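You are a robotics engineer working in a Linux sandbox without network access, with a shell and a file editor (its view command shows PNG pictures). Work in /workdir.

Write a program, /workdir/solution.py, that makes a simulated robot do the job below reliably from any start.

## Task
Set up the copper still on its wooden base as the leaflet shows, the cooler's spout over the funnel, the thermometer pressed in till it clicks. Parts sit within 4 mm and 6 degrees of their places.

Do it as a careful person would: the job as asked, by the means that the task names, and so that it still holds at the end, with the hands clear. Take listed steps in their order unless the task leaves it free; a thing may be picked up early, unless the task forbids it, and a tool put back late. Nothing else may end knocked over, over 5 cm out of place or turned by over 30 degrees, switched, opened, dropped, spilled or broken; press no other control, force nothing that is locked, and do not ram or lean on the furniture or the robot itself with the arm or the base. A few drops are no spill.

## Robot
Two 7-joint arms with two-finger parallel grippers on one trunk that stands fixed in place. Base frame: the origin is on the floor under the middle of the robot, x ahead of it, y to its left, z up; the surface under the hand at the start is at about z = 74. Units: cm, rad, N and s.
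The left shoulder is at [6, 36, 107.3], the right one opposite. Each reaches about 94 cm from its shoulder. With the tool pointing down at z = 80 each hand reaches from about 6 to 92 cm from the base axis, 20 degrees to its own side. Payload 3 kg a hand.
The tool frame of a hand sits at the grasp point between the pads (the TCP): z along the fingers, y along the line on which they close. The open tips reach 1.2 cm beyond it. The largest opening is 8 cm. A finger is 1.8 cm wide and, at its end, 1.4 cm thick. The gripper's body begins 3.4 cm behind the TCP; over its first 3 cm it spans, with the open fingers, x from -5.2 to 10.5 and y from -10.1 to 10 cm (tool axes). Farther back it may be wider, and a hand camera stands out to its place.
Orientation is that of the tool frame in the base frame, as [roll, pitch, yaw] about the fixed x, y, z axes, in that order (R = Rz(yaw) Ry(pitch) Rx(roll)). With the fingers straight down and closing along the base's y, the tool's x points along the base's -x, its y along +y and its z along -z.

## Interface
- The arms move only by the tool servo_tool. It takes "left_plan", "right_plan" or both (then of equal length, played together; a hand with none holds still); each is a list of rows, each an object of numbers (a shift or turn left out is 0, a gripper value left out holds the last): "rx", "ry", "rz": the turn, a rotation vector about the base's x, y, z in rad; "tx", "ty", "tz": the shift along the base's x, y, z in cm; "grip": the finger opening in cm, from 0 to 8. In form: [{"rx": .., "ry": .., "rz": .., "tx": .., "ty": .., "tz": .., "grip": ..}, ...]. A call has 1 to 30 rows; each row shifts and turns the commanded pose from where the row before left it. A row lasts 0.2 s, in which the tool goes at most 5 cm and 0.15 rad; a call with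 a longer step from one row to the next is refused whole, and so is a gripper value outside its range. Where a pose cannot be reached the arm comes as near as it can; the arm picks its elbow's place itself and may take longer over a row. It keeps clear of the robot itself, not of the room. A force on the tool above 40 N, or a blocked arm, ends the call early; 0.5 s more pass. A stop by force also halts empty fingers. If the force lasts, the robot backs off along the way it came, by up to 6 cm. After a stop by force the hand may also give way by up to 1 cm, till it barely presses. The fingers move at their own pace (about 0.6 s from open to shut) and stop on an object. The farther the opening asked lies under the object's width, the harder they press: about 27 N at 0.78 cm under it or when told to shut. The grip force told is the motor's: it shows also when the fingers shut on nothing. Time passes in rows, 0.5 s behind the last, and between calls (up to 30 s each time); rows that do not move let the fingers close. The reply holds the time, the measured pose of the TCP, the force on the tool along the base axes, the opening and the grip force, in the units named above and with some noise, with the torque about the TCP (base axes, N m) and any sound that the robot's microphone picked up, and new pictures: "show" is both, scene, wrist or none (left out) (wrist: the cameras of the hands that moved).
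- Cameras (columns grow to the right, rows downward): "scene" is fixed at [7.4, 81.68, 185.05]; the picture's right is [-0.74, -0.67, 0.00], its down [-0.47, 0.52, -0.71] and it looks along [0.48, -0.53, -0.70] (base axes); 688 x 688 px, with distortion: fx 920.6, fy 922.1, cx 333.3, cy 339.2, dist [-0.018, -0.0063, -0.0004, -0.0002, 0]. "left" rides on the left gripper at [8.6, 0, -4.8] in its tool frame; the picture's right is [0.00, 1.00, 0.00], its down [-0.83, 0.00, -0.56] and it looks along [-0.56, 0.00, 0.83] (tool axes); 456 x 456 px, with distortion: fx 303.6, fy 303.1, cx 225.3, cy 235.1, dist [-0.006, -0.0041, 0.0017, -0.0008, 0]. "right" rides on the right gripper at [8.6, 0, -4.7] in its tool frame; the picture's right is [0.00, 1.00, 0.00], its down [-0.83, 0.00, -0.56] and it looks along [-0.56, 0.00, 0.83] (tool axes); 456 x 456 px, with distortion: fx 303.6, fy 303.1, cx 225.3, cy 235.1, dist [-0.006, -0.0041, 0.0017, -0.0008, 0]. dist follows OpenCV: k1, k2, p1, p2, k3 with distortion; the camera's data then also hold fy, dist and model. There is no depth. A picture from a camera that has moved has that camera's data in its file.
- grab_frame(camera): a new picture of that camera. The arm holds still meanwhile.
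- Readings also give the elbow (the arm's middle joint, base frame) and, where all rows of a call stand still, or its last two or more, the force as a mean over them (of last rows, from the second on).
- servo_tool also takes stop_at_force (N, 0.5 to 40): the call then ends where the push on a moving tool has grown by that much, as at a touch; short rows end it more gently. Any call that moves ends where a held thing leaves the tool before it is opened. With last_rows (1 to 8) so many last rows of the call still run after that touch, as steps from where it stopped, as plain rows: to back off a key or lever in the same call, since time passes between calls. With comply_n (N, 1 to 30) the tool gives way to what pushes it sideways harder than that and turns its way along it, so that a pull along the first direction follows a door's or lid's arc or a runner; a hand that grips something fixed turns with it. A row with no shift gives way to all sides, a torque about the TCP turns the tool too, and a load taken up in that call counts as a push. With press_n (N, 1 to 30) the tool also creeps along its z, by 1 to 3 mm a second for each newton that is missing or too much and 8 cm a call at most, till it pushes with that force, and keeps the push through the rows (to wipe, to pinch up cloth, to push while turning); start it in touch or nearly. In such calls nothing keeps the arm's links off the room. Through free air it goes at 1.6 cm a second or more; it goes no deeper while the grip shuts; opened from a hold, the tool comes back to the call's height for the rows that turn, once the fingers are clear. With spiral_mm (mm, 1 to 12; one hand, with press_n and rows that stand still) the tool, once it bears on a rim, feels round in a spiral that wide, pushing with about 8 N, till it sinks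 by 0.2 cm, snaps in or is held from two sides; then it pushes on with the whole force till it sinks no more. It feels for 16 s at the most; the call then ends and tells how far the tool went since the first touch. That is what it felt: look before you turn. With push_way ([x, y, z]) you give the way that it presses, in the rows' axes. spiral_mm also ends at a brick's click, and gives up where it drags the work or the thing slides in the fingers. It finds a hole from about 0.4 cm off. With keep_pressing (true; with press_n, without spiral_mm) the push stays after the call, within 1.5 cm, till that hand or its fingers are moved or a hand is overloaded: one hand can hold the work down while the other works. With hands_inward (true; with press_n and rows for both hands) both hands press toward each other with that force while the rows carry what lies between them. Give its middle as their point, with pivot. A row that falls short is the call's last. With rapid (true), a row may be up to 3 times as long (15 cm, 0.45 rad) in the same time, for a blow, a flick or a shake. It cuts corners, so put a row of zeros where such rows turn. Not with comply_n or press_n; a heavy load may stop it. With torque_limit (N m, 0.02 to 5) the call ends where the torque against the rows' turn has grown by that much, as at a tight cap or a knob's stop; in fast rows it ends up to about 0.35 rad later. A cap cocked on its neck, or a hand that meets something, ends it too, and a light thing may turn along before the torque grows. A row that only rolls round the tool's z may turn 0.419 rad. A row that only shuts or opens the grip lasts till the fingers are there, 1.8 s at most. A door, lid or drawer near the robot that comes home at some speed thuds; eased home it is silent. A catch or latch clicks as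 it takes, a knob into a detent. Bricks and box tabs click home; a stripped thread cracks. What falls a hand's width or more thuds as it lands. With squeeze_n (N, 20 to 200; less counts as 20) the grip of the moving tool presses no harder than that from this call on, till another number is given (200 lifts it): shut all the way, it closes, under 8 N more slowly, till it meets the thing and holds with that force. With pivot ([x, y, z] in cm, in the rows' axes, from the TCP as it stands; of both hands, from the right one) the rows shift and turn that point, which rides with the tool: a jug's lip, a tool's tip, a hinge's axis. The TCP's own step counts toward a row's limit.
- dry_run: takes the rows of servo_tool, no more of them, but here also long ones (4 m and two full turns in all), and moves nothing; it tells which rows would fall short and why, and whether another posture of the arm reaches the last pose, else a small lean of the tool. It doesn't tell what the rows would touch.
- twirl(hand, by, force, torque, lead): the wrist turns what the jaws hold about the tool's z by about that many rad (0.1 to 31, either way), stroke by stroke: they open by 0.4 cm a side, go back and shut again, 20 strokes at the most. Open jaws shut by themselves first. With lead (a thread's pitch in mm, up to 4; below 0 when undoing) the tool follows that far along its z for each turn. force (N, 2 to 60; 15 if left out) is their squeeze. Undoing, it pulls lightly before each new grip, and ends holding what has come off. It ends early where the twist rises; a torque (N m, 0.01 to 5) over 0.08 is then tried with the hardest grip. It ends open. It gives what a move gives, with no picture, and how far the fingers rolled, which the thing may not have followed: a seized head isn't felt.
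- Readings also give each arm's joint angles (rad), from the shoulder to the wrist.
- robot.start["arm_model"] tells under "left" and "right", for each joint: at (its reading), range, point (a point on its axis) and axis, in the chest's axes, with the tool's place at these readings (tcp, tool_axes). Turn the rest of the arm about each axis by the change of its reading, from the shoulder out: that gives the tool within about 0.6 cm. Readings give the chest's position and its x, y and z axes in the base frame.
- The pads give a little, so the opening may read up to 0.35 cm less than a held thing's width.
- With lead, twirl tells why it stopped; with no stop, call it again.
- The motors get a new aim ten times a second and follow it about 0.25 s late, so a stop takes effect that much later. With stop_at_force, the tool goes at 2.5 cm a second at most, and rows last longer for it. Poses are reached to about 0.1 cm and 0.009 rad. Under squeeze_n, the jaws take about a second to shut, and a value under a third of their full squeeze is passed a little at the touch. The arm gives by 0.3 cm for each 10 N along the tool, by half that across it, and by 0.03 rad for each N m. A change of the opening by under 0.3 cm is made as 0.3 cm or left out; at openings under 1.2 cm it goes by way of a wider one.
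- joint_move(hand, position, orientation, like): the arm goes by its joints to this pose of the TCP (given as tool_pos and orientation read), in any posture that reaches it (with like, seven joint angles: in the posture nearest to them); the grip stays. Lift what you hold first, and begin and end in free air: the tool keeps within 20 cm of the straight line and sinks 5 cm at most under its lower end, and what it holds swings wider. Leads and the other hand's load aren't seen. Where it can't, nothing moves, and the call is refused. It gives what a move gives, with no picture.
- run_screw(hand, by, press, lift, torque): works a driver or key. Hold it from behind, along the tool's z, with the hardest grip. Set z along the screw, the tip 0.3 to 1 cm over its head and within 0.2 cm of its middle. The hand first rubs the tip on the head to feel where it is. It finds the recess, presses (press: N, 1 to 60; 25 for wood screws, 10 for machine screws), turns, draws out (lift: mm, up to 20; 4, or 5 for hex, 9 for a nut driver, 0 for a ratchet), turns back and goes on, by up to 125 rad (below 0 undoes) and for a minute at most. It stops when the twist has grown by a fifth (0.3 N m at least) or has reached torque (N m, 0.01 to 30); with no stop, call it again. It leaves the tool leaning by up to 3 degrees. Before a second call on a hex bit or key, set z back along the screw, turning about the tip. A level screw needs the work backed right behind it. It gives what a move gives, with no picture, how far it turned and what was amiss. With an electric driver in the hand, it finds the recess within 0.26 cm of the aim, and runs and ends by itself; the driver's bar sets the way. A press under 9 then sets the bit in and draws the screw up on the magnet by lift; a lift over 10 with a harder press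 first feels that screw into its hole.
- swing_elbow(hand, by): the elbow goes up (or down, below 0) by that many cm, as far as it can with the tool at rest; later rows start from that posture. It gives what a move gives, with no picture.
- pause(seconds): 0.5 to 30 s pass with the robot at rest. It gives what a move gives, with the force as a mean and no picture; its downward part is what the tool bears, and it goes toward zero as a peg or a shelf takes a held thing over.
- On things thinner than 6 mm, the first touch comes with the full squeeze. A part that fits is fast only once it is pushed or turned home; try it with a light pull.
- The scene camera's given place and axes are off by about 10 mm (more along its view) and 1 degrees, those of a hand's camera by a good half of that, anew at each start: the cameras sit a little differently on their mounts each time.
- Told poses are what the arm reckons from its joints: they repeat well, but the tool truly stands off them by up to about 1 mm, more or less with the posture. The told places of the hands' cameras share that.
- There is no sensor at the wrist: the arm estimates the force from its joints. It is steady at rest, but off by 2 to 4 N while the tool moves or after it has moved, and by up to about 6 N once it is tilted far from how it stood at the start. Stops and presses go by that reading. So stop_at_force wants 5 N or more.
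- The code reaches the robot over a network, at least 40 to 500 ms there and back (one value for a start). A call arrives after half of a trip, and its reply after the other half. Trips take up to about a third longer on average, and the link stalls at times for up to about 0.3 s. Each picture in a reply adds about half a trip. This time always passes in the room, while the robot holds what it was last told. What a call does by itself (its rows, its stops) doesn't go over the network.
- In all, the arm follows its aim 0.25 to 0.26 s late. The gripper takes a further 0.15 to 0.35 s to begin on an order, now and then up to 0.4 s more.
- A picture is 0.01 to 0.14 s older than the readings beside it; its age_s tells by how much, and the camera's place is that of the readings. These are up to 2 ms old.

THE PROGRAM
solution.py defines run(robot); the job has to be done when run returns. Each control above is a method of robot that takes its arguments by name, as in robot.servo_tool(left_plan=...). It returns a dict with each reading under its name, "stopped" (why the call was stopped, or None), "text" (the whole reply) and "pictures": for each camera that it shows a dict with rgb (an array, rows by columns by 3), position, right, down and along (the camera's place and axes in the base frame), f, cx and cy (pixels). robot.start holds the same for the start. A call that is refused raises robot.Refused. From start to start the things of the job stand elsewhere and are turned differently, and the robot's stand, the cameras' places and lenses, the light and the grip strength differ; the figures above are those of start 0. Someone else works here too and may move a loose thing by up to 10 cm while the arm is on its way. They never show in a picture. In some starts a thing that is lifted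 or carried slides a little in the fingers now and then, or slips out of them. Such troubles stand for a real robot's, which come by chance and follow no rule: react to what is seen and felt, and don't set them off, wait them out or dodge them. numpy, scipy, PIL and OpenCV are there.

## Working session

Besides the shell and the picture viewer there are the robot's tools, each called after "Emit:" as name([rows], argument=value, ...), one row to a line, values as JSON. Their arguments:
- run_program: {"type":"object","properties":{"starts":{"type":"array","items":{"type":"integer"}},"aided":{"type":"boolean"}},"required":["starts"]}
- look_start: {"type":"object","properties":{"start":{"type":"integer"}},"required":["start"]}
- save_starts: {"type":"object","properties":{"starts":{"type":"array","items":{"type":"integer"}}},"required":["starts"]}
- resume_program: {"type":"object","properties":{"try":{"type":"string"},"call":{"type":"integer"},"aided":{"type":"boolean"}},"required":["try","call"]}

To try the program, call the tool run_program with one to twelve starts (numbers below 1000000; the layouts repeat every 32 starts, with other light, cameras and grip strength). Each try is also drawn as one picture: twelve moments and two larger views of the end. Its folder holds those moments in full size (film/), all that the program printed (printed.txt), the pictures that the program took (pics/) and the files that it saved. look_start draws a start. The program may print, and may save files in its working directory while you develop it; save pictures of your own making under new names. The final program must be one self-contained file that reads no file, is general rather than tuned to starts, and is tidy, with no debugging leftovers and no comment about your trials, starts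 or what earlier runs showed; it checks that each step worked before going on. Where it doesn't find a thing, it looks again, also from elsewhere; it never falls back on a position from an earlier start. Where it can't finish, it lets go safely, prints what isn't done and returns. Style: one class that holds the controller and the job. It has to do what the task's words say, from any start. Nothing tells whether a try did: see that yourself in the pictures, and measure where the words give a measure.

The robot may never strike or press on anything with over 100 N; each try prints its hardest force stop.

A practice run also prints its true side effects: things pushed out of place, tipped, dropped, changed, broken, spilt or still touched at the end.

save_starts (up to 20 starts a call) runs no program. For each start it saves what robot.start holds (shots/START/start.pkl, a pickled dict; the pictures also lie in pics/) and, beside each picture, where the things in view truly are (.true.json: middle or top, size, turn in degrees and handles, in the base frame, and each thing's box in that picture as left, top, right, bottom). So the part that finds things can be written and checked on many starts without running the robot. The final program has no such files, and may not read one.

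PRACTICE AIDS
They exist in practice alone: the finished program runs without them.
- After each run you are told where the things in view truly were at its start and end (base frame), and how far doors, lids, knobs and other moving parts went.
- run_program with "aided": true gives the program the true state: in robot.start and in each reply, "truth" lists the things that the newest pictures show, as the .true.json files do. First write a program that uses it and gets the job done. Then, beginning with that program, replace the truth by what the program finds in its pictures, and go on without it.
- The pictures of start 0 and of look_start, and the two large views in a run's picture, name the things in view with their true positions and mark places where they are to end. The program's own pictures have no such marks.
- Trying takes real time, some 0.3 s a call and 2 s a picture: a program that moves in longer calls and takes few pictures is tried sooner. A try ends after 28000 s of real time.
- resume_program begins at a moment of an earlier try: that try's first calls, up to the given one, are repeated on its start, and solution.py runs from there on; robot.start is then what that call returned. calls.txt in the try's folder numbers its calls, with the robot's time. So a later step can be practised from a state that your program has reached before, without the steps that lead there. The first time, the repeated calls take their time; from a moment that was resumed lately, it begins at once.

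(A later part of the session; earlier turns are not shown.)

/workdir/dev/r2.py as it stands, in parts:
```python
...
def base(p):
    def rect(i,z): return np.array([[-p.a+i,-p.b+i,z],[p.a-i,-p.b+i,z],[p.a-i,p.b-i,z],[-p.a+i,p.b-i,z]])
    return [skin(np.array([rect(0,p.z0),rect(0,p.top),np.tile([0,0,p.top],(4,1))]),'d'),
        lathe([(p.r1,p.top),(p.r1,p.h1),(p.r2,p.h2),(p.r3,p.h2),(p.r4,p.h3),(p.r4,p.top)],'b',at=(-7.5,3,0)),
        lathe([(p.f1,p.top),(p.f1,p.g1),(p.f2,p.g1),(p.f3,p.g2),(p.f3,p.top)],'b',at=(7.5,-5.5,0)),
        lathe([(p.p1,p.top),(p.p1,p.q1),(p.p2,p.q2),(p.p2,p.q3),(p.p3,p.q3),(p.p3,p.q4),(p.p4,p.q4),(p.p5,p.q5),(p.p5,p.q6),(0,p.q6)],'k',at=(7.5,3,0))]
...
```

View /workdir/runs/027_start68/film.png

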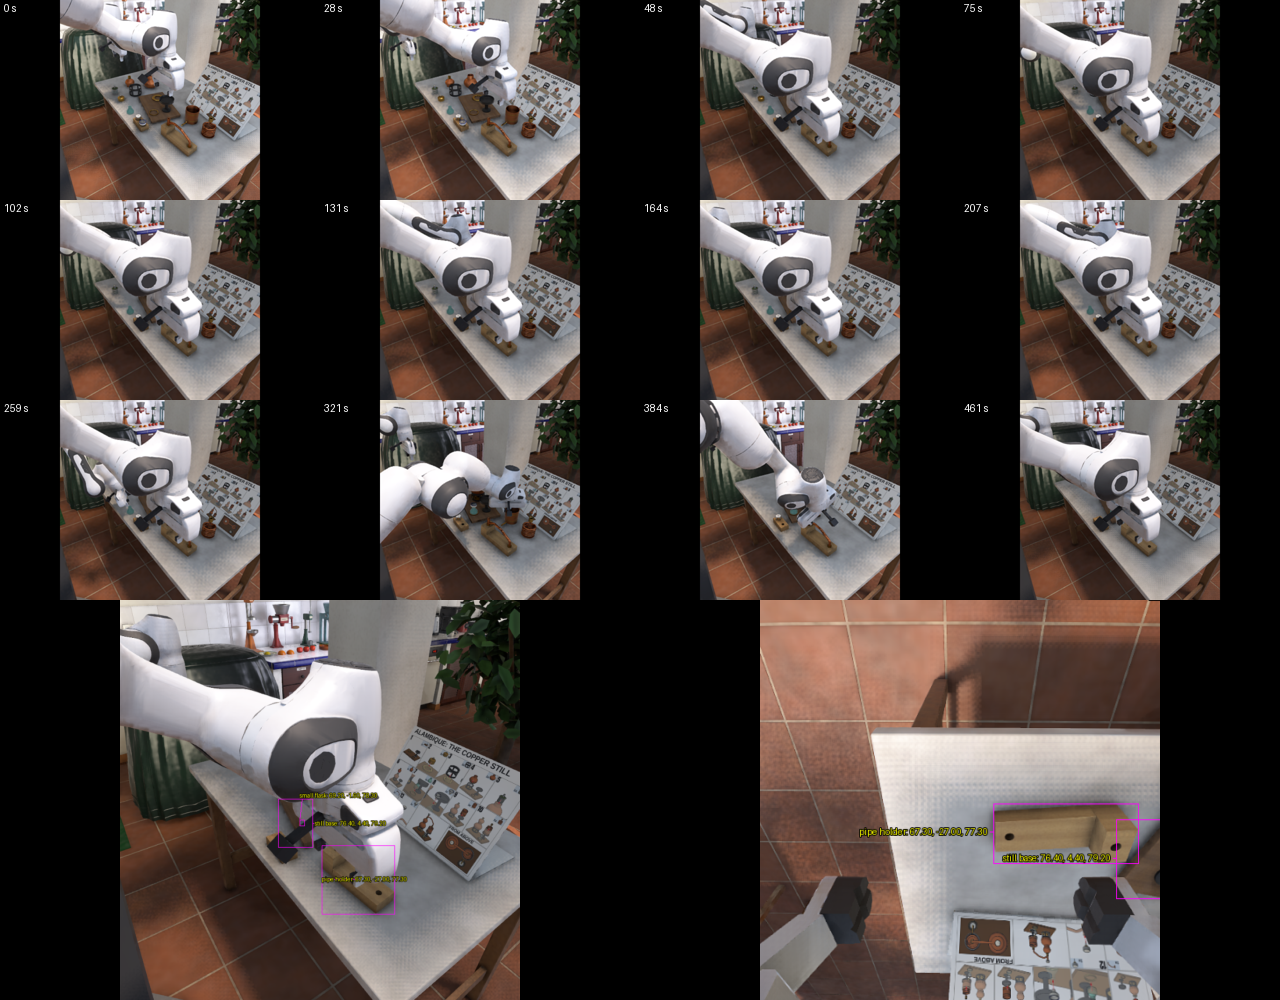

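```bash
cd /workdir && sed -n 960,1443p solution.py
```

```text
            self.at[name] = max(trials, key=lambda trial: trial[0])[1]
        return bool(trials)

    # ------------------------------------------------------------ getting to know the table

    def overview(self, hand, x, y):
        return self.observe(hand, np.array([x, y, TABLE]), 42)

    def calibrate(self, hand, first):
        """Finds how the camera sits on its hand from several views of the base; returns those views."""
        views, seen, base = [first], [], self.at["base"]
        middle = apply(base, (0, 1, 3))
        for yaw, tilt in ((-0.6, 0.0), (0.1, 0.45), (0.75, 0.05), (0.0, -0.3)):
            views.append(self.observe(hand, middle, 30, bearing(hand, middle) + yaw * SIDE[hand], tilt))
        for view in views:
            self.at["base"], span = base, np.arange(-3, 3.1, 0.3)
            self.scan([view], ["base"], base, span, span, np.arange(-1.8, 1.9, 0.6), 0, 0, (-0.03, 0, 0.03))
            self.fit([view], {"base": (base, (1, 1, 1, 0.02, 0.02, 0.05))}, reaches=(5, 3, 2))
            if self.evidence([view], "base").edges > 0.45:
                points = self.trace(view, "base", spacing=40).points
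                seen.append((view, points, project(view, apply(self.from_camera(view) @ self.at["base"], points))))

        def unpack(x):
            return pose(x[:3], x[3:6]), pose((*x[6:8], 0)) @ base @ spin(x[8])

        def errors(x):
            mount, T = unpack(x)
            return np.concatenate([(project(view, apply(inverse(view.told @ mount) @ T, points)) - pixels).ravel()
                                   for view, points, pixels in seen] + [x[:3], 50 * x[3:6]])

        self.at["base"] = base
        if len(seen) < 4:
            return []
        self.mount[hand], self.at["base"] = unpack(least_squares(errors, np.zeros(9), loss="soft_l1").x)
        views = [view for view, _, _ in seen]
        self.fit(views, {"base": self.standing("base")}, reaches=(3, 2, 1.5, 1.5), mount=0.3)
        return views if min(self.evidence([view], "base").edges for view in views) > 0.4 else []

    def survey(self):
        """Calibrates both cameras and finds everything."""
        close, wide = {}, []
        self.park("right")
        for hand, y in (("right", -14), ("left", 22)):
            for shift in (0, 8, -8, 16):
                first = self.overview(hand, 74, y - shift * SIDE[hand])
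                known = "base" in self.at and not shift
                close[hand] = (known or self.search([first], "base")) and self.calibrate(hand, first)
                if close[hand]:
                    break
            else:
                raise GiveUp("the base isn't in sight")
            wide += [first, self.overview(hand, 76, y + 14 * SIDE[hand])]
            close[hand].append(wide[-1])
        for name in LOOSE:
            self.search(wide, name)
        for hand, views in close.items():
            self.fit(views, {name: self.standing(name, 0.2) for name in self.at}, reaches=(2, 1.5), mount=0.2)
        for name in LOOSE:
            if name not in self.at:
                self.hunt(name)
        self.fence_leaflet()

    def fence_leaflet(self):
        """Keeps the hands out of the room behind the base, the cooler and the coil, where the leaflet leans back."""
        far = max(apply(self.at[name], SHAPES[name].spots)[:, 0].max() for name in ("base", "cooler", "coil"))
        y, z = np.mgrid[-45:8:1.0, 0:28:1.0].reshape(2, -1)
        self.leaflet = np.c_[far + 2 + 0.4 * z, self.at["base"][1, 3] + y, TABLE + z]

    def study(self, point):
        """Views of a place from three sides."""
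        hand = "left" if point[1] > 0 else "right"
        return [self.observe(hand, point + [0, 0, 2], 26, bearing(hand, point) + yaw) for yaw in (-0.8, 0, 0.8)]

    def hunt(self, name):
        """Looks for a thing where it was last, then ever farther from there."""
        last = apply(self.at.get(name, self.at["base"]), SHAPES[name].middle)
        places = lattice((61, 78, 95), np.arange(-46, 60, 17), TABLE)
        places = [np.r_[last[:2], TABLE], *sorted(places, key=lambda place: np.linalg.norm(place - last))]
        if name not in STEPS:
            if any(self.search(self.study(place), name) for place in places):
                return
        else:
            self.disturbed.add(name)
            if self.find_on_seat(name, last) or any(self.find_fallen(name, place) for place in places):
                return
        raise GiveUp(f"the {name} isn't in sight")

    def find_fallen(self, name, place):
        """Looks for a part round a place on the table; tells whether it was found."""
        views = self.study(place)
        if not self.locate(views, name, place):
            return False
        middle = np.r_[apply(self.at[name], SHAPES[name].middle)[:2], TABLE]
        if np.linalg.norm(middle - place) > 5:
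            views = self.study(middle)
            if not self.locate(views, name, middle, [self.at[name]]):
                return False
        self.settle(views, name)
        return True

    def find_on_seat(self, name, last):
        """Looks for a part that was last near its seat in and on that seat; tells whether it was found."""
        if any(each not in ("base", *self.done) for each in SUPPORTS[name]):
            return False
        seat = self.seat(name)
        if np.linalg.norm((last - seat[:3, 3])[:2]) > 6:
            return False
        views = self.study(apply(seat, SHAPES[name].middle))
        guesses = [raised(seat, height) @ pose(turn=(*tip, 0)) for height in (0, 0.5, STEPS[name].depth)
                   for tip in ((0, 0), (0.25, 0), (-0.25, 0), (0, 0.25), (0, -0.25))]
        found = self.locate(views, name, seat[:3, 3], guesses)
        if found:
            self.settle(views, name)
        return found

    def settle(self, views, name):
        """Takes a part that has been found nearly upright to be upright, and one near the table top to touch it."""
        if lean(self.at[name]) < 0.06:
            self.at[name] = upright(self.at[name])
        height = apply(self.at[name], SHAPES[name].faces)[..., 2].min() - TABLE
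        if height < 0.3:
            self.at[name] = raised(self.at[name], -height)
        self.fit(views, {name: self.standing(name)})

    # ------------------------------------------------------------ choosing a grip

    def seat(self, name):
        """Where a part is to sit, judged by what it rests on."""
        part = STEPS[name]
        if name == "pipe":
            start, end = apply(self.at["dome"], (0, 0, 8.6)), apply(self.at["coil"], (0, 0, 11.2))
            way = end - start
            return pose((start + end) / 2 - [0, 0, 3.2], (0, 0, np.arctan2(way[1], way[0])))
        return pose(apply(self.at[part.on], part.seat), (0, 0, heading(self.at["base"])))

    def free_spots(self, name, now, obstacles):
        """Roomy places on the table for a part, best first, and what each costs."""
        spots = lattice(np.arange(62, 81, 4.5), np.arange(-42, 52, 4.5), TABLE)
        room = obstacles.query(spots + [0, 0, 3])[0] - SHAPES[name].radius
        costs = 0.1 * np.maximum(10 - room, 0) ** 2 + IMPOSSIBLE * (room < 2.5)
        costs += 0.05 * np.linalg.norm(spots - now[:3, 3], axis=1) + 0.1 * np.abs(spots[:, 1] - self.seat(name)[1, 3])
        best = costs.argsort()[:12]
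        return spots[best], costs[best]

    def berths(self, name, now, obstacles):
        """Where a part may be taken from the pose `now`, best first: to its seat, or to stand in its rack or on the
        table. Each is a set of poses of one height and lean, with what each costs."""
        part = STEPS[name]
        turns = np.array([spin(turn) for turn in np.linspace(0, 2 * np.pi, part.folds or 36, endpoint=False)])
        if lean(now) < 0.35 or name in RACK_OF:
            yield Record(kind="seat", poses=self.seat(name) @ turns, costs=np.zeros(len(turns)), rise=part.depth + 2)
        if name in RACK_OF:
            stand = self.at[RACK_OF[name]] @ RACKS[RACK_OF[name]][name]
            yield Record(kind="rack", poses=stand @ turns, costs=np.full(len(turns), 12), rise=4)
        elif lean(now) > 0.1:
            spots, costs = self.free_spots(name, now, obstacles)
            for tip in (0, 0.2, 0.4, 0.55):
                poses = placements(spots, 18) @ resting(name, pose(turn=(0, -tip, 0)) @ spin(-upper_side(now)))
                yield Record(kind="table", poses=poses, costs=np.repeat(costs, 18) + 12 + 30 * tip ** 2, rise=4)

    def detours(self, name, now, obstacles):
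        """Berths in which a part lies or stands on the table, each at the cost of the step that would follow."""
        spots, costs = self.free_spots(name, now, obstacles)
        tip, twists = LYING.get(name, np.pi / 2), [upper_side(now)]
        if name == "pipe":
            twists = [np.copysign(np.pi / 2, now[2, 1])]
        elif lean(now) < 0.1 and name not in RACK_OF:
            tip = 0
        elif now[2, 2] < -0.95:
            twists = np.arange(6) * np.pi / 3
        places = placements(spots[::5], 12)
        onward = [self.cheapest(name, T, self.berths(name, T, obstacles), obstacles).cost
                  for T in places @ resting(name, pose(turn=(0, -tip, 0)) @ spin(-twists[0]))]
        costs = np.repeat(costs[::5], 12) + np.array(onward)
        for twist, more in product(twists, (0, 0.25)):
            poses = places @ resting(name, pose(turn=(0, -tip - more, 0)) @ spin(-twist))
            yield Record(kind="table", poses=poses, costs=costs + 20 * more, rise=4)

    @staticmethod
    def cheapest(name, now, berths, obstacles):
        """The hand, its pose in the part's frame, and the berth that suit both ends of the way best."""
        berths, best = list(berths), Record(cost=IMPOSSIBLE, hand=None)
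        for family, hand in product(grips_for(name, now), OTHER):
            take = family.awkward + strain(hand, now @ family.tools, 5) + 1.5 * (hand != STEPS[name].hand)
            usable = (take < best.cost) & (headroom(now @ family.tools, hand_balls(family.width + GAPE)) > 0.1)
            grips, take = family.tools[usable], take[usable]
            take += crowding(now @ grips, family.width, obstacles) + fouling(name, grips, family.width)
            for berth in berths:
                above = headroom(berth.poses[0] @ grips, HAND_BALLS) > 0.2
                usable = np.flatnonzero(above & (take + berth.costs.min() < best.cost))
                tools = berth.poses[:, None] @ grips[usable]
                least = berth.costs[:, None] + take[usable] + strain(hand, tools, berth.rise)
                for batch in np.split(least.argsort(axis=None), range(400, 16000, 400)):
                    if not len(batch) or least.flat[batch[0]] > best.cost:
                        break
                    cost = least.flat[batch] + crowding(tools.reshape(-1, 4, 4)[batch], family.width, obstacles)
                    if cost.min() < best.cost:
                        place, grip = np.unravel_index(batch[cost.argmin()], least.shape)
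                        best = Record(cost=cost.min(), hand=hand, grip=grips[usable[grip]], width=family.width,
                                      kind=berth.kind, goal=berth.poses[place])
        return best

    def plan(self, name):
        """How to take a part, and where to."""
        now, obstacles = self.at[name], self.obstacles(but=[name])
        for options in (self.berths, self.detours):
            best = self.cheapest(name, now, options(name, now, obstacles), obstacles)
            if best.hand:
                return best
        raise GiveUp(f"there is no way to grip the {name}")

    # ------------------------------------------------------------ keeping track of the part in the hand

    def learn(self, view, name, T):
        """The edges along a part's fitted outline as the view shows them, as points of the frame T."""
        line = self.trace(view, name, spacing=3)
        offset, merit = match(view, line, 2)
        points = apply(self.from_camera(view) @ self.at[name], line.points)
        points[:, :2] += offset[:, None] * line.normals * points[:, 2:] / view.focal
        points = apply(inverse(self.from_camera(view) @ T), points)
        return Record(points=points[merit > 0.25], normals=line.normals[merit > 0.25])

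    def agreement(self, view):
        """The share of the held part's edges that are just where they are expected."""
        line = self.trace(view, self.held.name)
        if len(line.points) < 15:
            return 0.0
        offset, merit = match(view, line, 1.5)
        return np.mean(np.exp(-(offset / 0.6) ** 2) * (merit > 0.12))

    def track(self, shoved=False):
        """Follows the held part if it has slid between the pads, or has been shoved by them as they closed."""
        held, name = self.held, self.held.name
        view = self.look(held.hand)
        start = self.at[name] = held.home if shoved else view.tool @ held.grip
        frame = view.tool @ pose(turn=(0, np.arctan2(-view.tool[2, 0], -view.tool[2, 2]), 0))
        sink = np.arange(-0.4, 1.8, 0.04)
        guesses = (0, (0, 0, 0, 0, 0, 0)), (0.02, (0, 0, sink, 0, (-0.03, 0, 0.03), 0)), (
            0.12, (np.arange(-0.9, 0.91, 0.06), 0, sink[::2], 0, np.arange(-0.32, 0.33, 0.04), 0))
        freedom = 0.03, 0.03, 0.05, 0.005, 0.01, 0.015
        if shoved:
            turns = np.arange(-0.15, 0.151, 0.01) if STEPS[name].folds or lean(start) > 0.1 else 0
            guesses = [(0, (0, np.arange(-0.6, 0.61, 0.03), 0, 0, 0, turns))]
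            freedom = 0.03, 0.1, 0.01, 0.004, 0.004, 0.02
        trials = [(self.agreement(view) + 0.05, start)]
        for handicap, grid in guesses:
            if max(score for score, _ in trials) < 0.7 - 3 * handicap or shoved:
                self.at[name] = start
                self.scan([view], [name], frame, *grid)
                self.fit([view], {name: (frame, freedom)}, reaches=(4, 3, 2, 1.5, 1))
                trials.append((self.agreement(view) - handicap, self.at[name]))
        self.at[name] = max(trials, key=lambda trial: trial[0])[1]
        held.grip = inverse(view.tool) @ self.at[name]
        return view

    # ------------------------------------------------------------ taking a part and setting it down

    def confirm(self, view, name, span):
        """Fits a thing at rest anew; tells whether the view bears it out."""
        before = self.at[name]
        may_turn = name == "pipe" or lean(before) > 0.1 or (name == "cooler" and name in self.done)
        self.snap_to([view], [name], span, pitch=0.15 if span > 0.5 else 0.05, turn=0.06 * may_turn)
        proof = self.evidence([view], name)
        if proof.edges * min(proof.colour / 0.2, 1) > 0.33:
            return True
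        self.at[name] = before
        return False

    def pick(self, name, plan):
        """Takes the part up; tells whether it is in the hand."""
        hand, thought = plan.hand, self.at[name]
        self.park(OTHER[hand])
        self.travel(hand, reachable(hand, raised(backed(thought @ plan.grip, 5), 4)), grip=8)
        if not self.confirm(self.look(hand), name, span=2.4):
            return False
        home = self.at[name]
        if np.linalg.norm(home[:3, 3] - thought[:3, 3]) > 0.8:
            return False
        there = (self.move(hand, backed(home @ plan.grip, 3.5), grip=min(plan.width + GAPE, 8))
                 and self.move(hand, home @ plan.grip, stride=1.0, stop_at_force=10))
        view = self.look(hand)
        if not (there and self.confirm(view, name, span=0.3)):
            self.withdraw(hand)
            return False
        self.disturbed.add(name)
        self.held = Record(name=name, hand=hand, width=plan.width, home=home, grip=inverse(view.tool) @ home,
                           outline=self.learn(view, name, home))
        self.set_grip(hand, 0)
        self.track(shoved=True)
        self.move(hand, raised(self.tool(hand), 3), stride=1.0)
        return True

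    def carry_to(self, T, height):
        """The tool pose that holds the part this high over the pose T."""
        return raised(T, height) @ inverse(self.held.grip)

    def aim(self, name):
        """Looks at the held part and at what it is to rest on; returns its seat."""
        view = self.track()
        supports = [each for each in SUPPORTS[name] if each != "base"]
        if supports:
            self.fit([view], {each: self.standing(each, 0.1) for each in supports})
        return self.seat(name)

    def lower(self, goal, enough):
        """Goes straight down, giving way to the side that the part is guided to, and feels round for the way in
        where it bears on a rim. Tells whether it ends less than `enough` over the goal."""
        name, hand = self.held.name, self.held.hand
        for _ in range(5):
            before = self.at[name][:3, 3]
            self.move(hand, raised(self.tool(hand), goal[2, 3] - 0.4 - before[2]), stride=0.15, stop_at_force=8)
            self.track()
            if self.at[name][2, 3] - goal[2, 3] < enough:
                return True
            moved = self.at[name][:3, 3] - before
            if np.linalg.norm(moved[:2]) < 0.05 or moved[2] > -0.08:
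                break
            self.move(hand, pose((*np.clip(moved[:2], -0.2, 0.2), 0)) @ self.tool(hand))
        self.servo(hand, [{}] * 3, press_n=7, spiral_mm=4, push_way=[0, 0, -1])
        self.track()
        return self.at[name][2, 3] - goal[2, 3] < enough

    def put(self, name, goal):
        """Lowers the held part into its seat and lets go; tells whether it felt seated."""
        part, hand = STEPS[name], self.held.hand
        turn = inverse(self.seat(name)) @ goal
        for _ in range(3 * self.travel(hand, self.carry_to(goal, part.depth + 2))):
            for gap in (1.0, 0.5):
                goal = self.aim(name) @ turn
                self.move(hand, self.carry_to(goal, part.depth + gap))
            if name == "thermometer":
                seated = self.lower(goal, 1.7) and self.press_home(hand)
            else:
                seated = self.lower(goal, 0.25)
            if seated:
                self.release()
                return True
            self.move(hand, raised(self.tool(hand), goal[2, 3] + part.depth + 1.2 - self.at[name][2, 3]), stride=1.0)
        self.set_down(self.held.home)
        return False

    def set_down(self, goal):
        """Sets the held part down on the table or in its rack."""
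        hand = self.held.hand
        self.travel(hand, self.carry_to(goal, 3))
        self.track()
        self.move(hand, self.carry_to(goal, 2.5))
        self.lower(goal, 0.25 if self.held.name in RACK_OF and lean(goal) < 0.1 else 1.0)
        self.release()

    def press_home(self, hand):
        """Pushes straight down, a little more each time, till the catch is heard; then eases off."""
        before, start, clicked, pushed = self.now[hand + "_force"][2], self.tool(hand), False, 0.0
        while not clicked and pushed < 4.5 and self.now[hand + "_force"][2] - before < 28:
            ran = self.servo(hand, [{"tz": -0.12}] * 2 + [{}])
            clicked, pushed = any(sound in self.now["text"] for sound in ("snap", "click")), pushed + 0.24
            if not ran:
                break
        self.servo(hand, [{"tz": (pushed - start[2, 3] + self.tool(hand)[2, 3]) / 2}] * 2 + [{}])
        return clicked

    def release(self):
        held, self.held = self.held, None
        self.set_grip(held.hand, min(held.width + GAPE, 8))
        self.withdraw(held.hand)

    def abandon(self):
        """Takes the hand away from a part that has left the fingers, or that they hold amiss."""
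        hand, self.held = self.held.hand, None
        self.now.update(self.robot.pause(seconds=1.5))
        if self.opening(hand) > 0.2:
            self.set_grip(hand, min(self.opening(hand) + GAPE, 8))
        self.withdraw(hand)

    def withdraw(self, hand):
        """Backs off along the fingers, then opens them wide."""
        clear = backed(self.tool(hand), 3.5)
        self.move(hand, reachable(hand, clear), reachable(hand, raised(backed(clear, 3), 2)), stride=2.0)
        self.set_grip(hand, 8)

    def square(self, name):
        """Whether a part is turned in one of the ways in which it fits its seat."""
        folds = STEPS[name].folds
        return not folds or abs(wrap(heading(self.at[name]) - heading(self.seat(name)), 2 * np.pi / folds)) < 0.055

    def sits(self, name, hand):
        """Whether the picture shows the part on its seat."""
        view = self.look(hand)
        self.at[name] = pose(self.seat(name)[:3, 3], (0, 0, heading(self.at[name])))
        self.done.append(name)
        if not (self.confirm(view, name, span=0.2) and self.square(name)):
            self.done.remove(name)
        return name in self.done

    def in_place(self, name):
        """Whether the pose that a part was found in is that of its seat."""
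        if any(each not in ("base", *self.done) for each in SUPPORTS[name]):
            return False
        off = inverse(self.seat(name)) @ self.at[name]
        return np.linalg.norm(off[:3, 3]) < 0.3 and lean(off) < 0.08 and self.square(name)

    # ------------------------------------------------------------ the job

    def refresh(self, name):
        """Looks over the part's surroundings, and finds again whatever has been moved there; tells if any was."""
        x, y = self.at[name][:2, 3]
        hand = STEPS[name].hand if abs(y) < 20 else "left" if y > 0 else "right"
        view, moved = self.overview(hand, np.clip(x, 68, 80), np.clip(y, -28, 34)), False
        for thing in (*LOOSE, *self.disturbed.intersection(RACK_OF)):
            if thing not in self.done:
                proof = self.evidence([view], thing)
                if proof.count > 40 and proof.edges + 0.15 * proof.colour < 0.37:
                    moved = True
                    if thing in self.disturbed or not self.search([view], thing):
                        self.hunt(thing)
        return moved

    def inspect(self):
        """Looks the still over, and finds again any part that is no longer where it was put."""
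        middle = apply(self.at["base"], (0, 1, 11))
        views = [self.observe(hand, middle, 36, bearing(hand, middle), 0.3) for hand in OTHER]
        for name in list(self.done):
            proof = self.evidence(views, name)
            if proof.count > 60 and proof.edges < 0.3:
                self.done.remove(name)
                self.recover(name)

    def recover(self, name):
        """Finds a part again; one that has come to rest on its seat is left there."""
        self.hunt(name)
        if self.in_place(name):
            self.done.append(name)

    def try_step(self, name):
        """Takes the part to its seat or, if it has fallen, to where it is handier."""
        self.refresh(name)
        plan = self.plan(name)
        try:
            if not self.pick(name, plan):
                if self.refresh(name):
                    return
            elif plan.kind != "seat":
                self.set_down(plan.goal)
            elif self.put(name, plan.goal) and self.sits(name, plan.hand):
                return
        except Slipped:
            self.abandon()
            self.recover(name)
            self.inspect()
        else:
            self.recover(name)

    def stand_clear(self):
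        """Puts back what is still in the hand, and takes both hands away."""
        try:
            if self.held:
                self.set_down(self.held.home)
        except Slipped:
            self.abandon()
        for hand in OTHER:
            self.park(hand)

    def missing(self):
        return [name for name in STEPS if name not in self.done]

    def run(self):
        tries = Counter()
        try:
            self.survey()
            while self.missing():
                name = self.missing()[0]
                tries[name] += 1
                if tries[name] > 8:
                    raise GiveUp(f"the {name} doesn't go into its place")
                self.try_step(name)
                if not self.missing():
                    self.inspect()
        except (GiveUp, self.robot.Refused) as reason:
            print(f"Not finished: {reason}. Not in place: {', '.join(self.missing())}.")
        self.stand_clear()


def run(robot):
    StillBuilder(robot).run()
```

```bash
cd /workdir/runs && grep -n -B14 -A14 pause 027_start68/calls.txt | cut -c1-100; ls 027_start68/pics | grep png | tr '\n' ' ' | cut -c1-2500; echo; cat ../dev/show.py | head -30
```

```text
67-67 108.9 s servo_tool
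68-68 110.2 s servo_tool
69-69 110.3 s grab_frame
70-70 113.6 s servo_tool
71-71 113.6 s grab_frame
72-72 116.7 s servo_tool
73-73 116.8 s grab_frame
74-74 118.1 s servo_tool
75-75 120.3 s servo_tool
76-76 120.3 s grab_frame
77-77 122.3 s servo_tool
78-78 122.4 s grab_frame
79-79 123.8 s servo_tool
80-80 126.3 s servo_tool
81:81 128.4 s pause
82-82 130.1 s servo_tool
83-83 131.5 s servo_tool
84-84 134.5 s servo_tool
85-85 134.5 s grab_frame
86-86 137.1 s servo_tool
87-87 137.2 s grab_frame
88-88 139.8 s servo_tool
89-89 139.8 s grab_frame
90-90 154.6 s servo_tool
91-91 154.7 s grab_frame
92-92 157.5 s servo_tool
93-93 160.7 s servo_tool
94-94 160.7 s grab_frame
95-95 163.9 s servo_tool
000_left.png 000_right.png 000_scene.png 005_right.png 008_right.png 010_right.png 013_right.png 015_right.png 018_right.png 021_left.png 024_left.png 026_left.png 029_left.png 031_left.png 034_left.png 037_left.png 039_left.png 043_left.png 045_left.png 049_left.png 051_left.png 055_left.png 060_left.png 062_left.png 065_left.png 068_left.png 070_left.png 074_left.png 076_left.png 080_left.png 085_left.png 087_left.png 090_left.png 093_left.png 095_left.png 104_left.png 106_left.png 109_left.png 112_left.png 115_right.png 119_left.png 121_left.png 125_left.png 127_left.png 130_left.png 132_left.png 136_left.png 140_left.png 142_left.png 145_left.png 148_left.png 150_left.png 154_left.png 156_left.png 160_left.png 165_left.png 167_left.png 169_left.png 173_left.png 175_left.png 178_left.png 180_left.png 184_left.png 188_left.png 190_left.png 192_left.png 196_left.png 198_left.png 201_left.png 203_left.png 206_left.png 211_left.png 214_right.png 217_right.png 220_right.png 222_right.png 225_right.png 227_right.png 231_right.png 235_right.png 237_right.png 239_right.png 242_right.png 245_right.png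 248_right.png 250_right.png 253_right.png 257_right.png 260_right.png 262_right.png 265_right.png 267_right.png 270_right.png 272_right.png 278_right.png 282_right.png 284_right.png 287_right.png 290_right.png 292_right.png 295_right.png 297_right.png 300_right.png 305_right.png 308_left.png 310_left.png 313_left.png 315_left.png 319_left.png 321_left.png 324_left.png 334_left.png 336_left.png 340_right.png 

from replay import *
def noted(path):
    b,V,log=views_of(path); V={v.call:v for v in V}
    N={}
    for c,at,m,h in log['notes']: N[c]=(at,m,h)
    return b,V,N,log
if __name__=='__main__':
    b,V,N,log=noted(sys.argv[1]); cols=int(sys.argv[2]); ims=[]
    for item in eval(sys.argv[3]):
        if isinstance(item,int): item=(item,)
        c=item[0]; v=V[c]; b.at,b.mount=dict(N[c][0]),dict(N[c][1]); S=int(sys.argv[4]) if len(sys.argv)>4 else 456
        names=None if len(sys.argv)<6 else []
        if len(item)>1:
            p=455-project(v,apply(b.from_camera(v)@b.at[item[1]],(0,0,item[2]))); r=item[3]
            k=4; im=draw(b,v,names,scale=k); im=cv2.getRectSubPix(im,(2*r*k,2*r*k),tuple((p+.5)*k))
        else: im=draw(b,v,names,scale=2)
        im=cv2.resize(im,(S,S),interpolation=cv2.INTER_AREA); cv2.putText(im,f"{c} {v.hand} {N[c][2] or ''}",(5,18),0,0.55,(0,255,255),1); ims.append(im)
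    sheet(ims,cols)
```

```bash
cd /workdir/runs && cat > /tmp/m.py <<'E'
import cv2,glob,numpy as np
ims=[]
for s in range(62,72):
    f=sorted(glob.glob(f'027_start{s}/pics/*.png'))[-2]
    im=cv2.imread(f); im=cv2.resize(im,(380,380)); cv2.putText(im,str(s),(8,28),0,0.9,(0,255,255),2); ims.append(im)
cv2.imwrite('/tmp/ends.png',np.vstack([np.hstack(ims[:5]),np.hstack(ims[5:])]))
E
python3 /tmp/m.py; python3 - <<'E'
import numpy as np
# end truth: base(x,y,turn), burner, stove, pot, dome, flask, funnel, cooler(+turn), coil, pipe(+turn), thermo
R={62:[(76.0,3.5,-88),(78.7,11.1),(78.8,11.2),(78.9,11.2),(78.9,11.2),(70.9,-4.2),(70.9,-4.1),(77.0,-3.9,-88),(79.4,-3.8),(79.2,3.8,-88),(78.9,11.3)],
63:[(78.5,5.9,-83),(80.5,13.8),(80.6,13.7),(80.6,13.6),(80.5,13.6),(74.1,-2.2),(74.1,-2.2),(80.1,-1.5,-82),(82.5,-1.2),(81.5,6.2,-82),(80.5,13.7)],
64:[(78.9,3.4,-88),(81.6,11.0),(81.7,10.9),(81.7,11.0),(81.7,11.0),(73.7,-4.3),(73.7,-4.3),(79.7,-4.1,-88),(82.1,-4.0),(81.8,3.6,-88),(81.6,11.1)],
65:[(79.2,4.1,-83),(81.3,12.0),(81.3,11.9),(81.3,12.0),(81.3,12.0),(74.7,-4.0),(74.6,-3.9),(80.8,-3.2,-82),(83.2,-2.8),(82.2,4.6,-83),(81.2,12.0)],
66:[(73.1,4.0,-91),(76.2,11.5),(76.3,11.4),(76.4,11.3),(76.3,11.4),(67.5,-3.4),(67.4,-3.4),(73.5,-3.4,-91),(75.9,-3.6),(76.1,3.9,-91),(76.3,11.4)],
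67:[(78.5,4.3,-90),(81.5,11.9),(81.4,11.8),(81.5,11.8),(81.5,11.8),(73.1,-3.1),(73.1,-3.1),(79.2,-3.1,-90),(81.6,-3.2),(81.5,4.3,-89),(81.4,11.8)],
68:[(76.4,4.4,-104),(81.1,10.9),(81.2,11.0),(81.3,11.1),(81.3,11.0),(69.2,-1.6),(69.3,-1.6),(75.1,-3.1,-104),(77.4,-3.6),(79.4,3.7,-105),(81.3,10.9)],
69:[(78.2,3.5,-84),(80.4,11.3),(80.4,11.3),(80.4,11.2),(80.3,11.3),(73.6,-4.6),(73.6,-4.6),(79.7,-3.9,-84),(82.1,-3.6),(81.2,3.8,-83),(80.3,11.2)],
70:[(77.7,6.0,-89),(80.6,13.5),(80.7,13.6),(80.7,13.6),(80.6,13.6),(72.3,-1.5),(72.2,-1.5),(78.5,-1.5,-90),(80.8,-1.4),(80.7,6.1,-89),(80.6,13.6)],
71:[(75.4,5.9,-97),(79.3,13.0),(79.3,12.9),(79.3,12.9),(79.3,12.9),(69.0,-0.9),(69.0,-0.9),(75.1,-1.6,-97),(77.5,-1.9),(78.4,5.5,-97),(79.3,13.0)]}
names='burner stove pot dome flask funnel cooler coil pipe thermo'.split()
nom=[(-7.5,3)]*4+[(7.5,-5.5)]*2+[(7.5,0.65),(7.5,3),(0,3),(-7.5,3)]
for s,r in R.items():
    b=r[0];a=np.radians(b[2]);M=np.array([[np.cos(a),np.sin(a)],[-np.sin(a),np.cos(a)]])
    e=[10*np.linalg.norm(M@(np.array(p[:2])-b[:2])-n) for p,n in zip(r[1:],nom)]
    print(s,' '.join(f'{n}:{x:.1f}' for n,x in zip(names,e)),'| worst mm %.1f'%max(e),'turns',r[7][2]-b[2],r[9][2]-b[2])
E
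```

```text
62 burner:0.4 stove:1.2 pot:1.9 dome:1.9 flask:1.4 funnel:1.6 cooler:1.1 coil:1.7 pipe:2.8 thermo:2.6 | worst mm 2.8 turns 0 0
63 burner:1.1 stove:0.4 pot:1.2 dome:1.3 flask:1.5 funnel:1.5 cooler:0.5 coil:1.1 pipe:0.7 thermo:0.6 | worst mm 1.5 turns 1 1
64 burner:0.4 stove:1.2 pot:0.6 dome:0.6 flask:0.4 funnel:0.4 cooler:1.1 coil:0.6 pipe:1.4 thermo:1.1 | worst mm 1.4 turns 0 0
65 burner:1.0 stove:0.4 pot:1.0 dome:1.0 flask:0.5 funnel:1.3 cooler:0.8 coil:2.1 pipe:1.4 thermo:1.1 | worst mm 2.1 turns 1 0
66 burner:0.6 stove:0.8 pot:2.2 dome:0.8 flask:0.3 funnel:0.7 cooler:1.6 coil:0.8 pipe:0.5 thermo:0.8 | worst mm 2.2 turns 0 0
67 burner:1.0 stove:1.0 pot:0.0 dome:0.0 flask:1.4 funnel:1.4 cooler:1.1 coil:1.0 pipe:0.0 thermo:1.0 | worst mm 1.4 turns 0 1
68 burner:0.6 stove:0.9 pot:2.3 dome:1.8 flask:0.7 funnel:0.7 cooler:1.3 coil:1.0 pipe:0.9 thermo:1.8 | worst mm 2.3 turns 0 -1
69 burner:0.3 stove:0.3 pot:0.7 dome:1.0 flask:1.1 funnel:1.1 cooler:0.7 coil:1.4 pipe:0.2 thermo:1.2 | worst mm 1.4 turns 0 1
70 burner:0.6 stove:1.4 pot:1.4 dome:0.6 flask:1.0 funnel:1.6 cooler:0.2 coil:0.6 pipe:0.5 thermo:0.6 | worst mm 1.6 turns -1 0
71 burner:0.2 stove:0.8 pot:0.8 dome:0.8 flask:0.4 funnel:0.4 cooler:0.4 coil:0.4 pipe:0.4 thermo:0.2 | worst mm 0.8 turns 0 0
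```

View /tmp/ends.png

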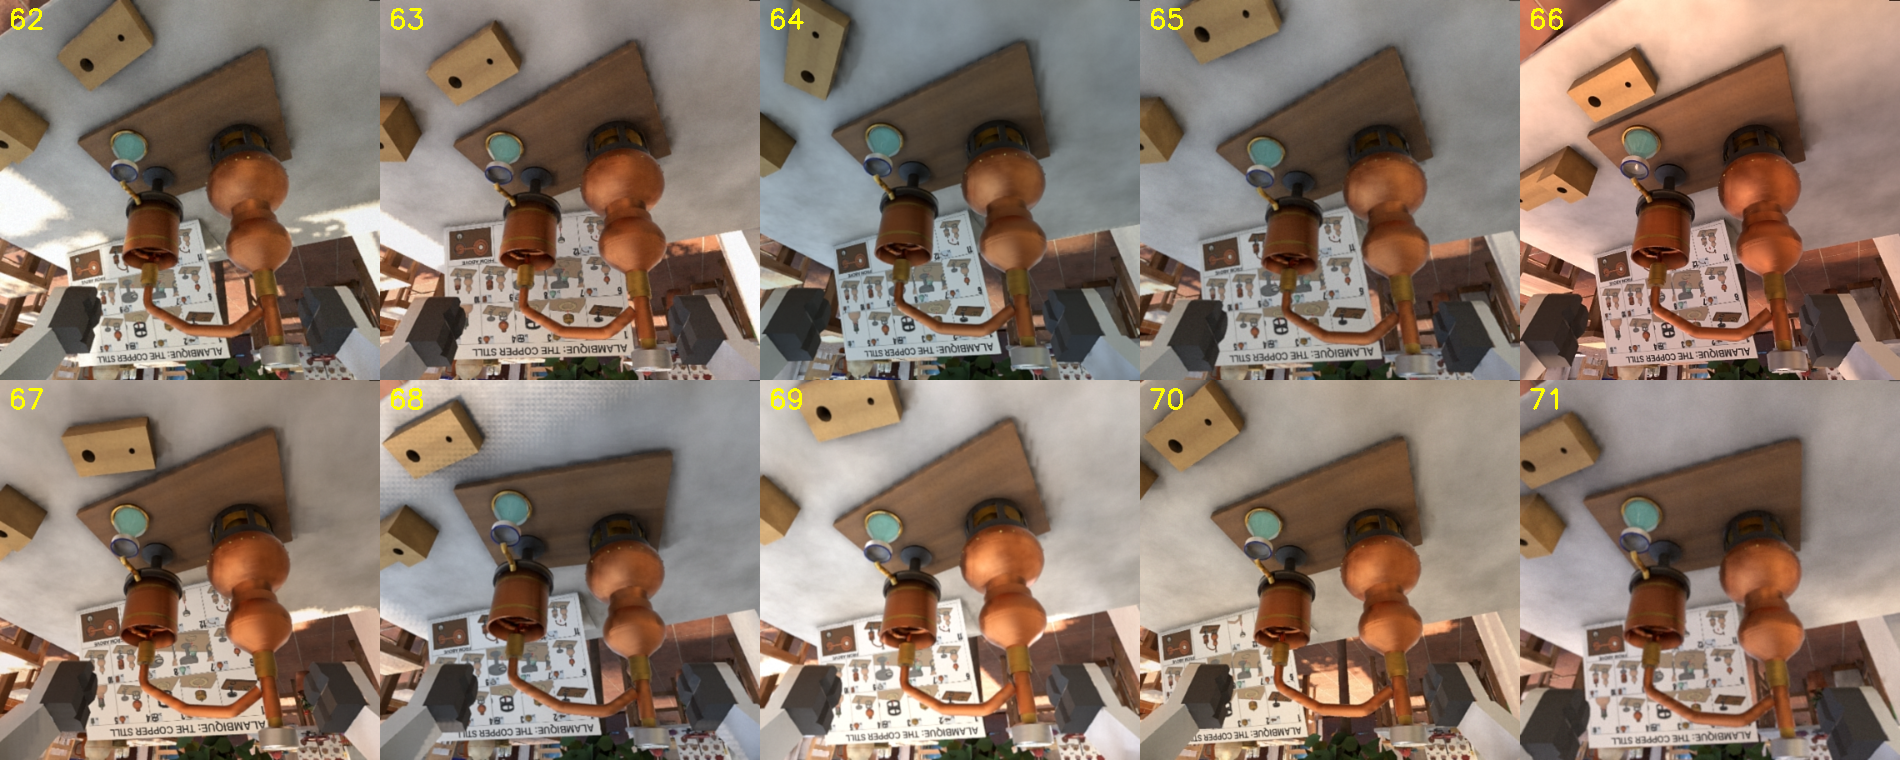

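```bash
cd /workdir/runs && cat > /tmp/m.py <<'E'
import cv2,glob,numpy as np
ims=[]
for n in '080 085 087 090 093 095 104 106 109 119 121 125'.split():
    f=f'027_start68/pics/{n}_left.png'
    im=cv2.imread(f)[::-1,::-1]; im=cv2.resize(im,(330,330)); cv2.putText(im,n,(8,28),0,0.9,(0,255,255),2); ims.append(im)
cv2.imwrite('/tmp/slip.png',np.vstack([np.hstack(ims[:4]),np.hstack(ims[4:8]),np.hstack(ims[8:])]))
E
python3 /tmp/m.py; for s in 62 63 64 65 66 67 68 69 70 71; do echo "$s $(grep -c grab_frame 027_start$s/calls.txt) $(awk '{printf "%s", substr($4,1,1)}' 027_start$s/calls.txt | tail -c 215)"; done
```

```text
62 102 sgsgssgsssgsgsgssgsgssgsgssgsssgsgsgssgsgssgsgsssgsssgsgsgssgsgssgsgssgsssgsgsgssgsgssgsgssgsssgssgsgssgsgssgsgssgsssgsgsgssgsgssgsgssgsssgsgsgssgsgssgsgsssgsssgsgsgssgsgssgsgssgsssgssgsgssgsgssgsgssgssssssssgsgssgs
63 102 gsgssgsssgsgsgssgsgssgsgssgsssgsgsgssgsgssgsgsssgsssgsgsgssgsgssgsgssgsssgsgsgssgsgssgsgssgsssgssgsgssgsgssgsgssgsssgsgsgssgsgssgsgssgsssgsgsgssgsgssgsgsssgsssgsgsgssgsgssgsgssgsssgssgsgssgsgssgsgssgsssssssssgsgssgs
64 102 sgssgsssgsgsgssgsgssgsgssgsssgsgsgssgsgssgsgsssgsssgsgsgssgsgssgsgssgsssgsgsgssgsgssgsgssgsssgssgsgssgsgssgsgssgsssgsgsgssgsgssgsgssgsssgsgsgssgsgssgsgssssgsssgsgsgssgsgssgsgssgsssgssgsgssgsgssgsgssgsssssssssgsgssgs
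65 102 gsgssgsssgsgsgssgsgssgsgssgsssgsgsgssgsgssgsgsssgsssgsgsgssgsgssgsgssgsssgsgsgssgsgssgsgssgsssgssgsgssgsgssgsgssgsssgsgsgssgsgssgsgssgsssgsgsgssgsgssgsgssssgsssgsgsgssgsgssgsgssgsssgssgsgssgsgssgsgssgssssssssgsgssgs
66 104 gsssgsgsgssgsgssgsgssgsssgsgsgssgsgssgsgsssgsssgsgsgssgsgssgsgssgsssgsgsgssgsgssgsgssgsssgssgsgssgsgssgsgssgsssgsgsgssgsgssgsgssgsssgsgsgssgsgssgsgssssgsssgsgsgssgsgssgsgssgssgsgsssgssgsgssgsgssgsgssgssssssssgsgssgs
67 102 sgssgsssgsgsgssgsgssgsgssgsssgsgsgssgsgssgsgsssgsssgsgsgssgsgssgsgssgsssgsgsgssgsgssgsgssgsssgssgsgssgsgssgsgssgsssgsgsgssgsgssgsgssgsssgsgsgssgsgssgsgssssgsssgsgsgssgsgssgsgssgsssgssgsgssgsgssgsgssgsssssssssgsgssgs
68 111 gsgsgssgssgsgssgsgssgsgssgsssgsgsgssgsgssgsgsssgsssgsgsgssgsgssgsgssgsssgsgsgssgsgssgsgssgsssgssgsgssgsgssgsgssgsssgsgsgssgsgssgsgssgsssgsgsgssgsgssgsgssssgsssgsgsgssgsgssgsgssgsssgssgsgssgsgssgsgssgsssssssssgsgssgs
69 102 sgssgsssgsgsgssgsgssgsgssgsssgsgsgssgsgssgsgsssgsssgsgsgssgsgssgsgssgsssgsgsgssgsgssgsgssgsssgssgsgssgsgssgsgssgsssgsgsgssgsgssgsgssgsssgsgsgssgsgssgsgssssgsssgsgsgssgsgssgsgssgsssgssgsgssgsgssgsgssgsssssssssgsgssgs
70 102 gsgssgsssgsgsgssgsgssgsgssgsssgsgsgssgsgssgsgsssgsssgsgsgssgsgssgsgssgsssgsgsgssgsgssgsgssgsssgssgsgssgsgssgsgssgsssgsgsgssgsgssgsgssgsssgsgsgssgsgssgsgsssgsssgsgsgssgsgssgsgssgsssgssgsgssgsgssgsgssgsssssssssgsgssgs
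71 102 sgsgssgsssgsgsgssgsgssgsgssgsssgsgsgssgsgssgsgsssgsssgsgsgssgsgssgsgssgsssgsgsgssgsgssgsgssgsssgssgsgssgsgssgsgssgsssgsgsgssgsgssgsgssgsssgsgsgssgsgssgsgsssgsssgsgsgssgsgssgsgssgsssgssgsgssgsgssgsgssgssssssssgsgssgs
```

View /tmp/slip.png

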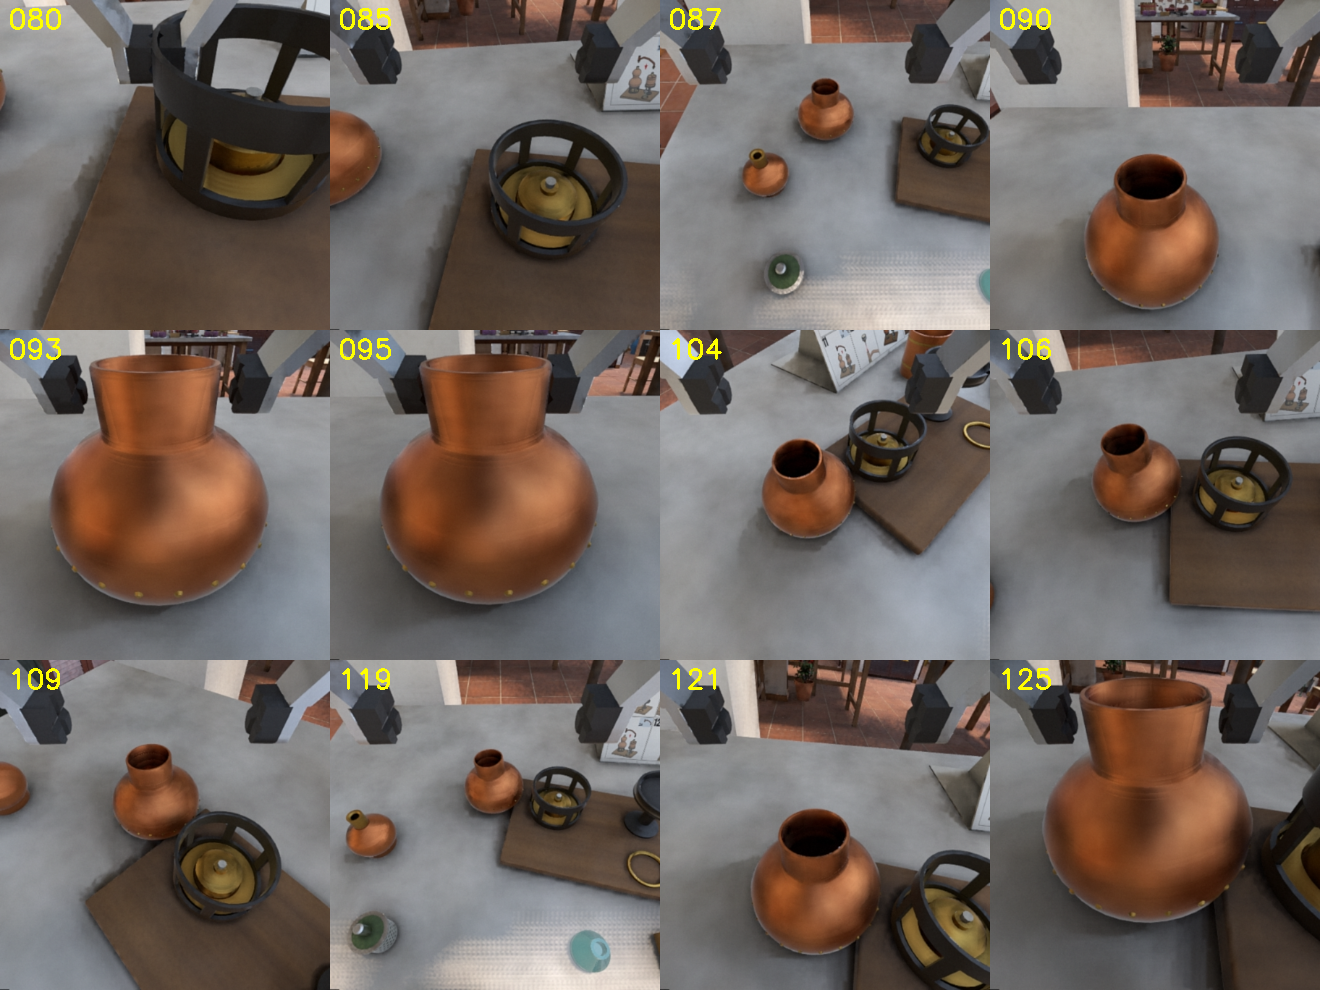

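```bash
cd /workdir/dev && cat build.sh; grep -n -B3 -A2 "^# ------" ../solution.py | grep -v "^--" | cut -c1-90; sed -n 698,720p ../solution.py; for f in src/*.py; do echo "$f: head=$(head -c 3 $f | od -c | head -1 | cut -c9-) tail=$(tail -c 3 $f | od -c | head -1| cut -c9-)"; done
```

```text
#!/bin/bash
cd /workdir/dev
cat src/*.py > still.py
if [ -n "$1" ]; then cat still.py devwrap.py $1 > ../solution.py; else cp still.py ../solution.py; fi
17-from scipy.spatial.transform import Rotation
18-
19-
20:# ---------------------------------------------------------------- poses (4 x 4 matrice
21-
22-DOWN = np.diag([-1.0, 1, -1, 1])
86-    return v / (np.linalg.norm(v, axis=-1, keepdims=True) + 1e-12)
87-
88-
89:# ---------------------------------------------------------------- models of the things
90-
91-def skin(rings, paints, crease=0.6):
227-)
228-
229-
230:# ---------------------------------------------------------------- the leaflet
231-
232-# What stands in which rack until it is taken.
295-    return np.array([resting(name, T) for T in turns if name != "pipe" or abs(T[2, 0])
296-
297-
298:# ---------------------------------------------------------------- the robot
299-
300-SHOULDERS = dict(left=np.array([6, 36, 107.3]), right=np.array([6, -36, 107.3]))
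464-
465-class Slipped(Exception):
466-    """The part has left the fingers."""
467:# ---------------------------------------------------------------- pictures
468-
469-DIRECTIONS = 8                  # of the edges that a search tells apart
        self.park(OTHER[hand])
        T = tool_pose((0, 0, 0), yaw, tilt)
        tools = reachable(hand, np.array([pose(point - apply(T @ self.camera[hand], (0, 0, distance + more))) @ T
                                          for more in range(0, 30, 3)]))
        roomy = clearance(tools, hand_balls(8), self.obstacles()) > 2.5
        self.travel(hand, tools[roomy.argmax() if roomy.any() else -1], grip=8)
        return self.look(hand)

    # ------------------------------------------------------------ seeing

    def look(self, hand):
        """A new picture, with where its camera and both hands were."""
        view = make_view(self.robot.grab_frame(camera=hand)["pictures"][hand])
        view.hand, view.paints, view.edges = hand, None, None
        view.tool = self.tool(hand)
        view.told = view.tool @ self.camera[hand]
        view.robot = [(PALM, self.tool(OTHER[hand]))]
        for each, tool in ((hand, view.tool), (OTHER[hand], self.tool(OTHER[hand]))):
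            view.robot += [(FINGER, tool @ spin(turn) @ pose((0, self.opening(each) / 2, 0))) for turn in (0, np.pi)]
        view.slack = np.eye(4)
        return view

    def from_camera(self, view):
src/10_head.py: head=  "   "   " tail= \n  \n  \n
src/20_models.py: head=  #       - tail= \n  \n  \n
src/25_job.py: head=  #       M tail=  "   "  \n
src/30_pictures.py: head=  #       - tail= \n  \n  \n
src/40_class.py: head=  d   e   f tail=  s   )  \n
src/50_survey.py: head= \n         tail=  }   )  \n
src/60_work.py: head= \n         tail=  )  \n  \n
src/90_run.py: head= \n   d   e tail=  (   )  \n
```

```bash
cd /workdir/dev && printf '\n\n' >> src/25_job.py && ./build.sh && python3 lint.py ../solution.py 1; diff ../solution.py ../runs/027_start62/solution.py; python3 -c "import ast;ast.parse(open('../solution.py').read());print('ok')"
```

```text
467,468d466
< 
< 
ok
```

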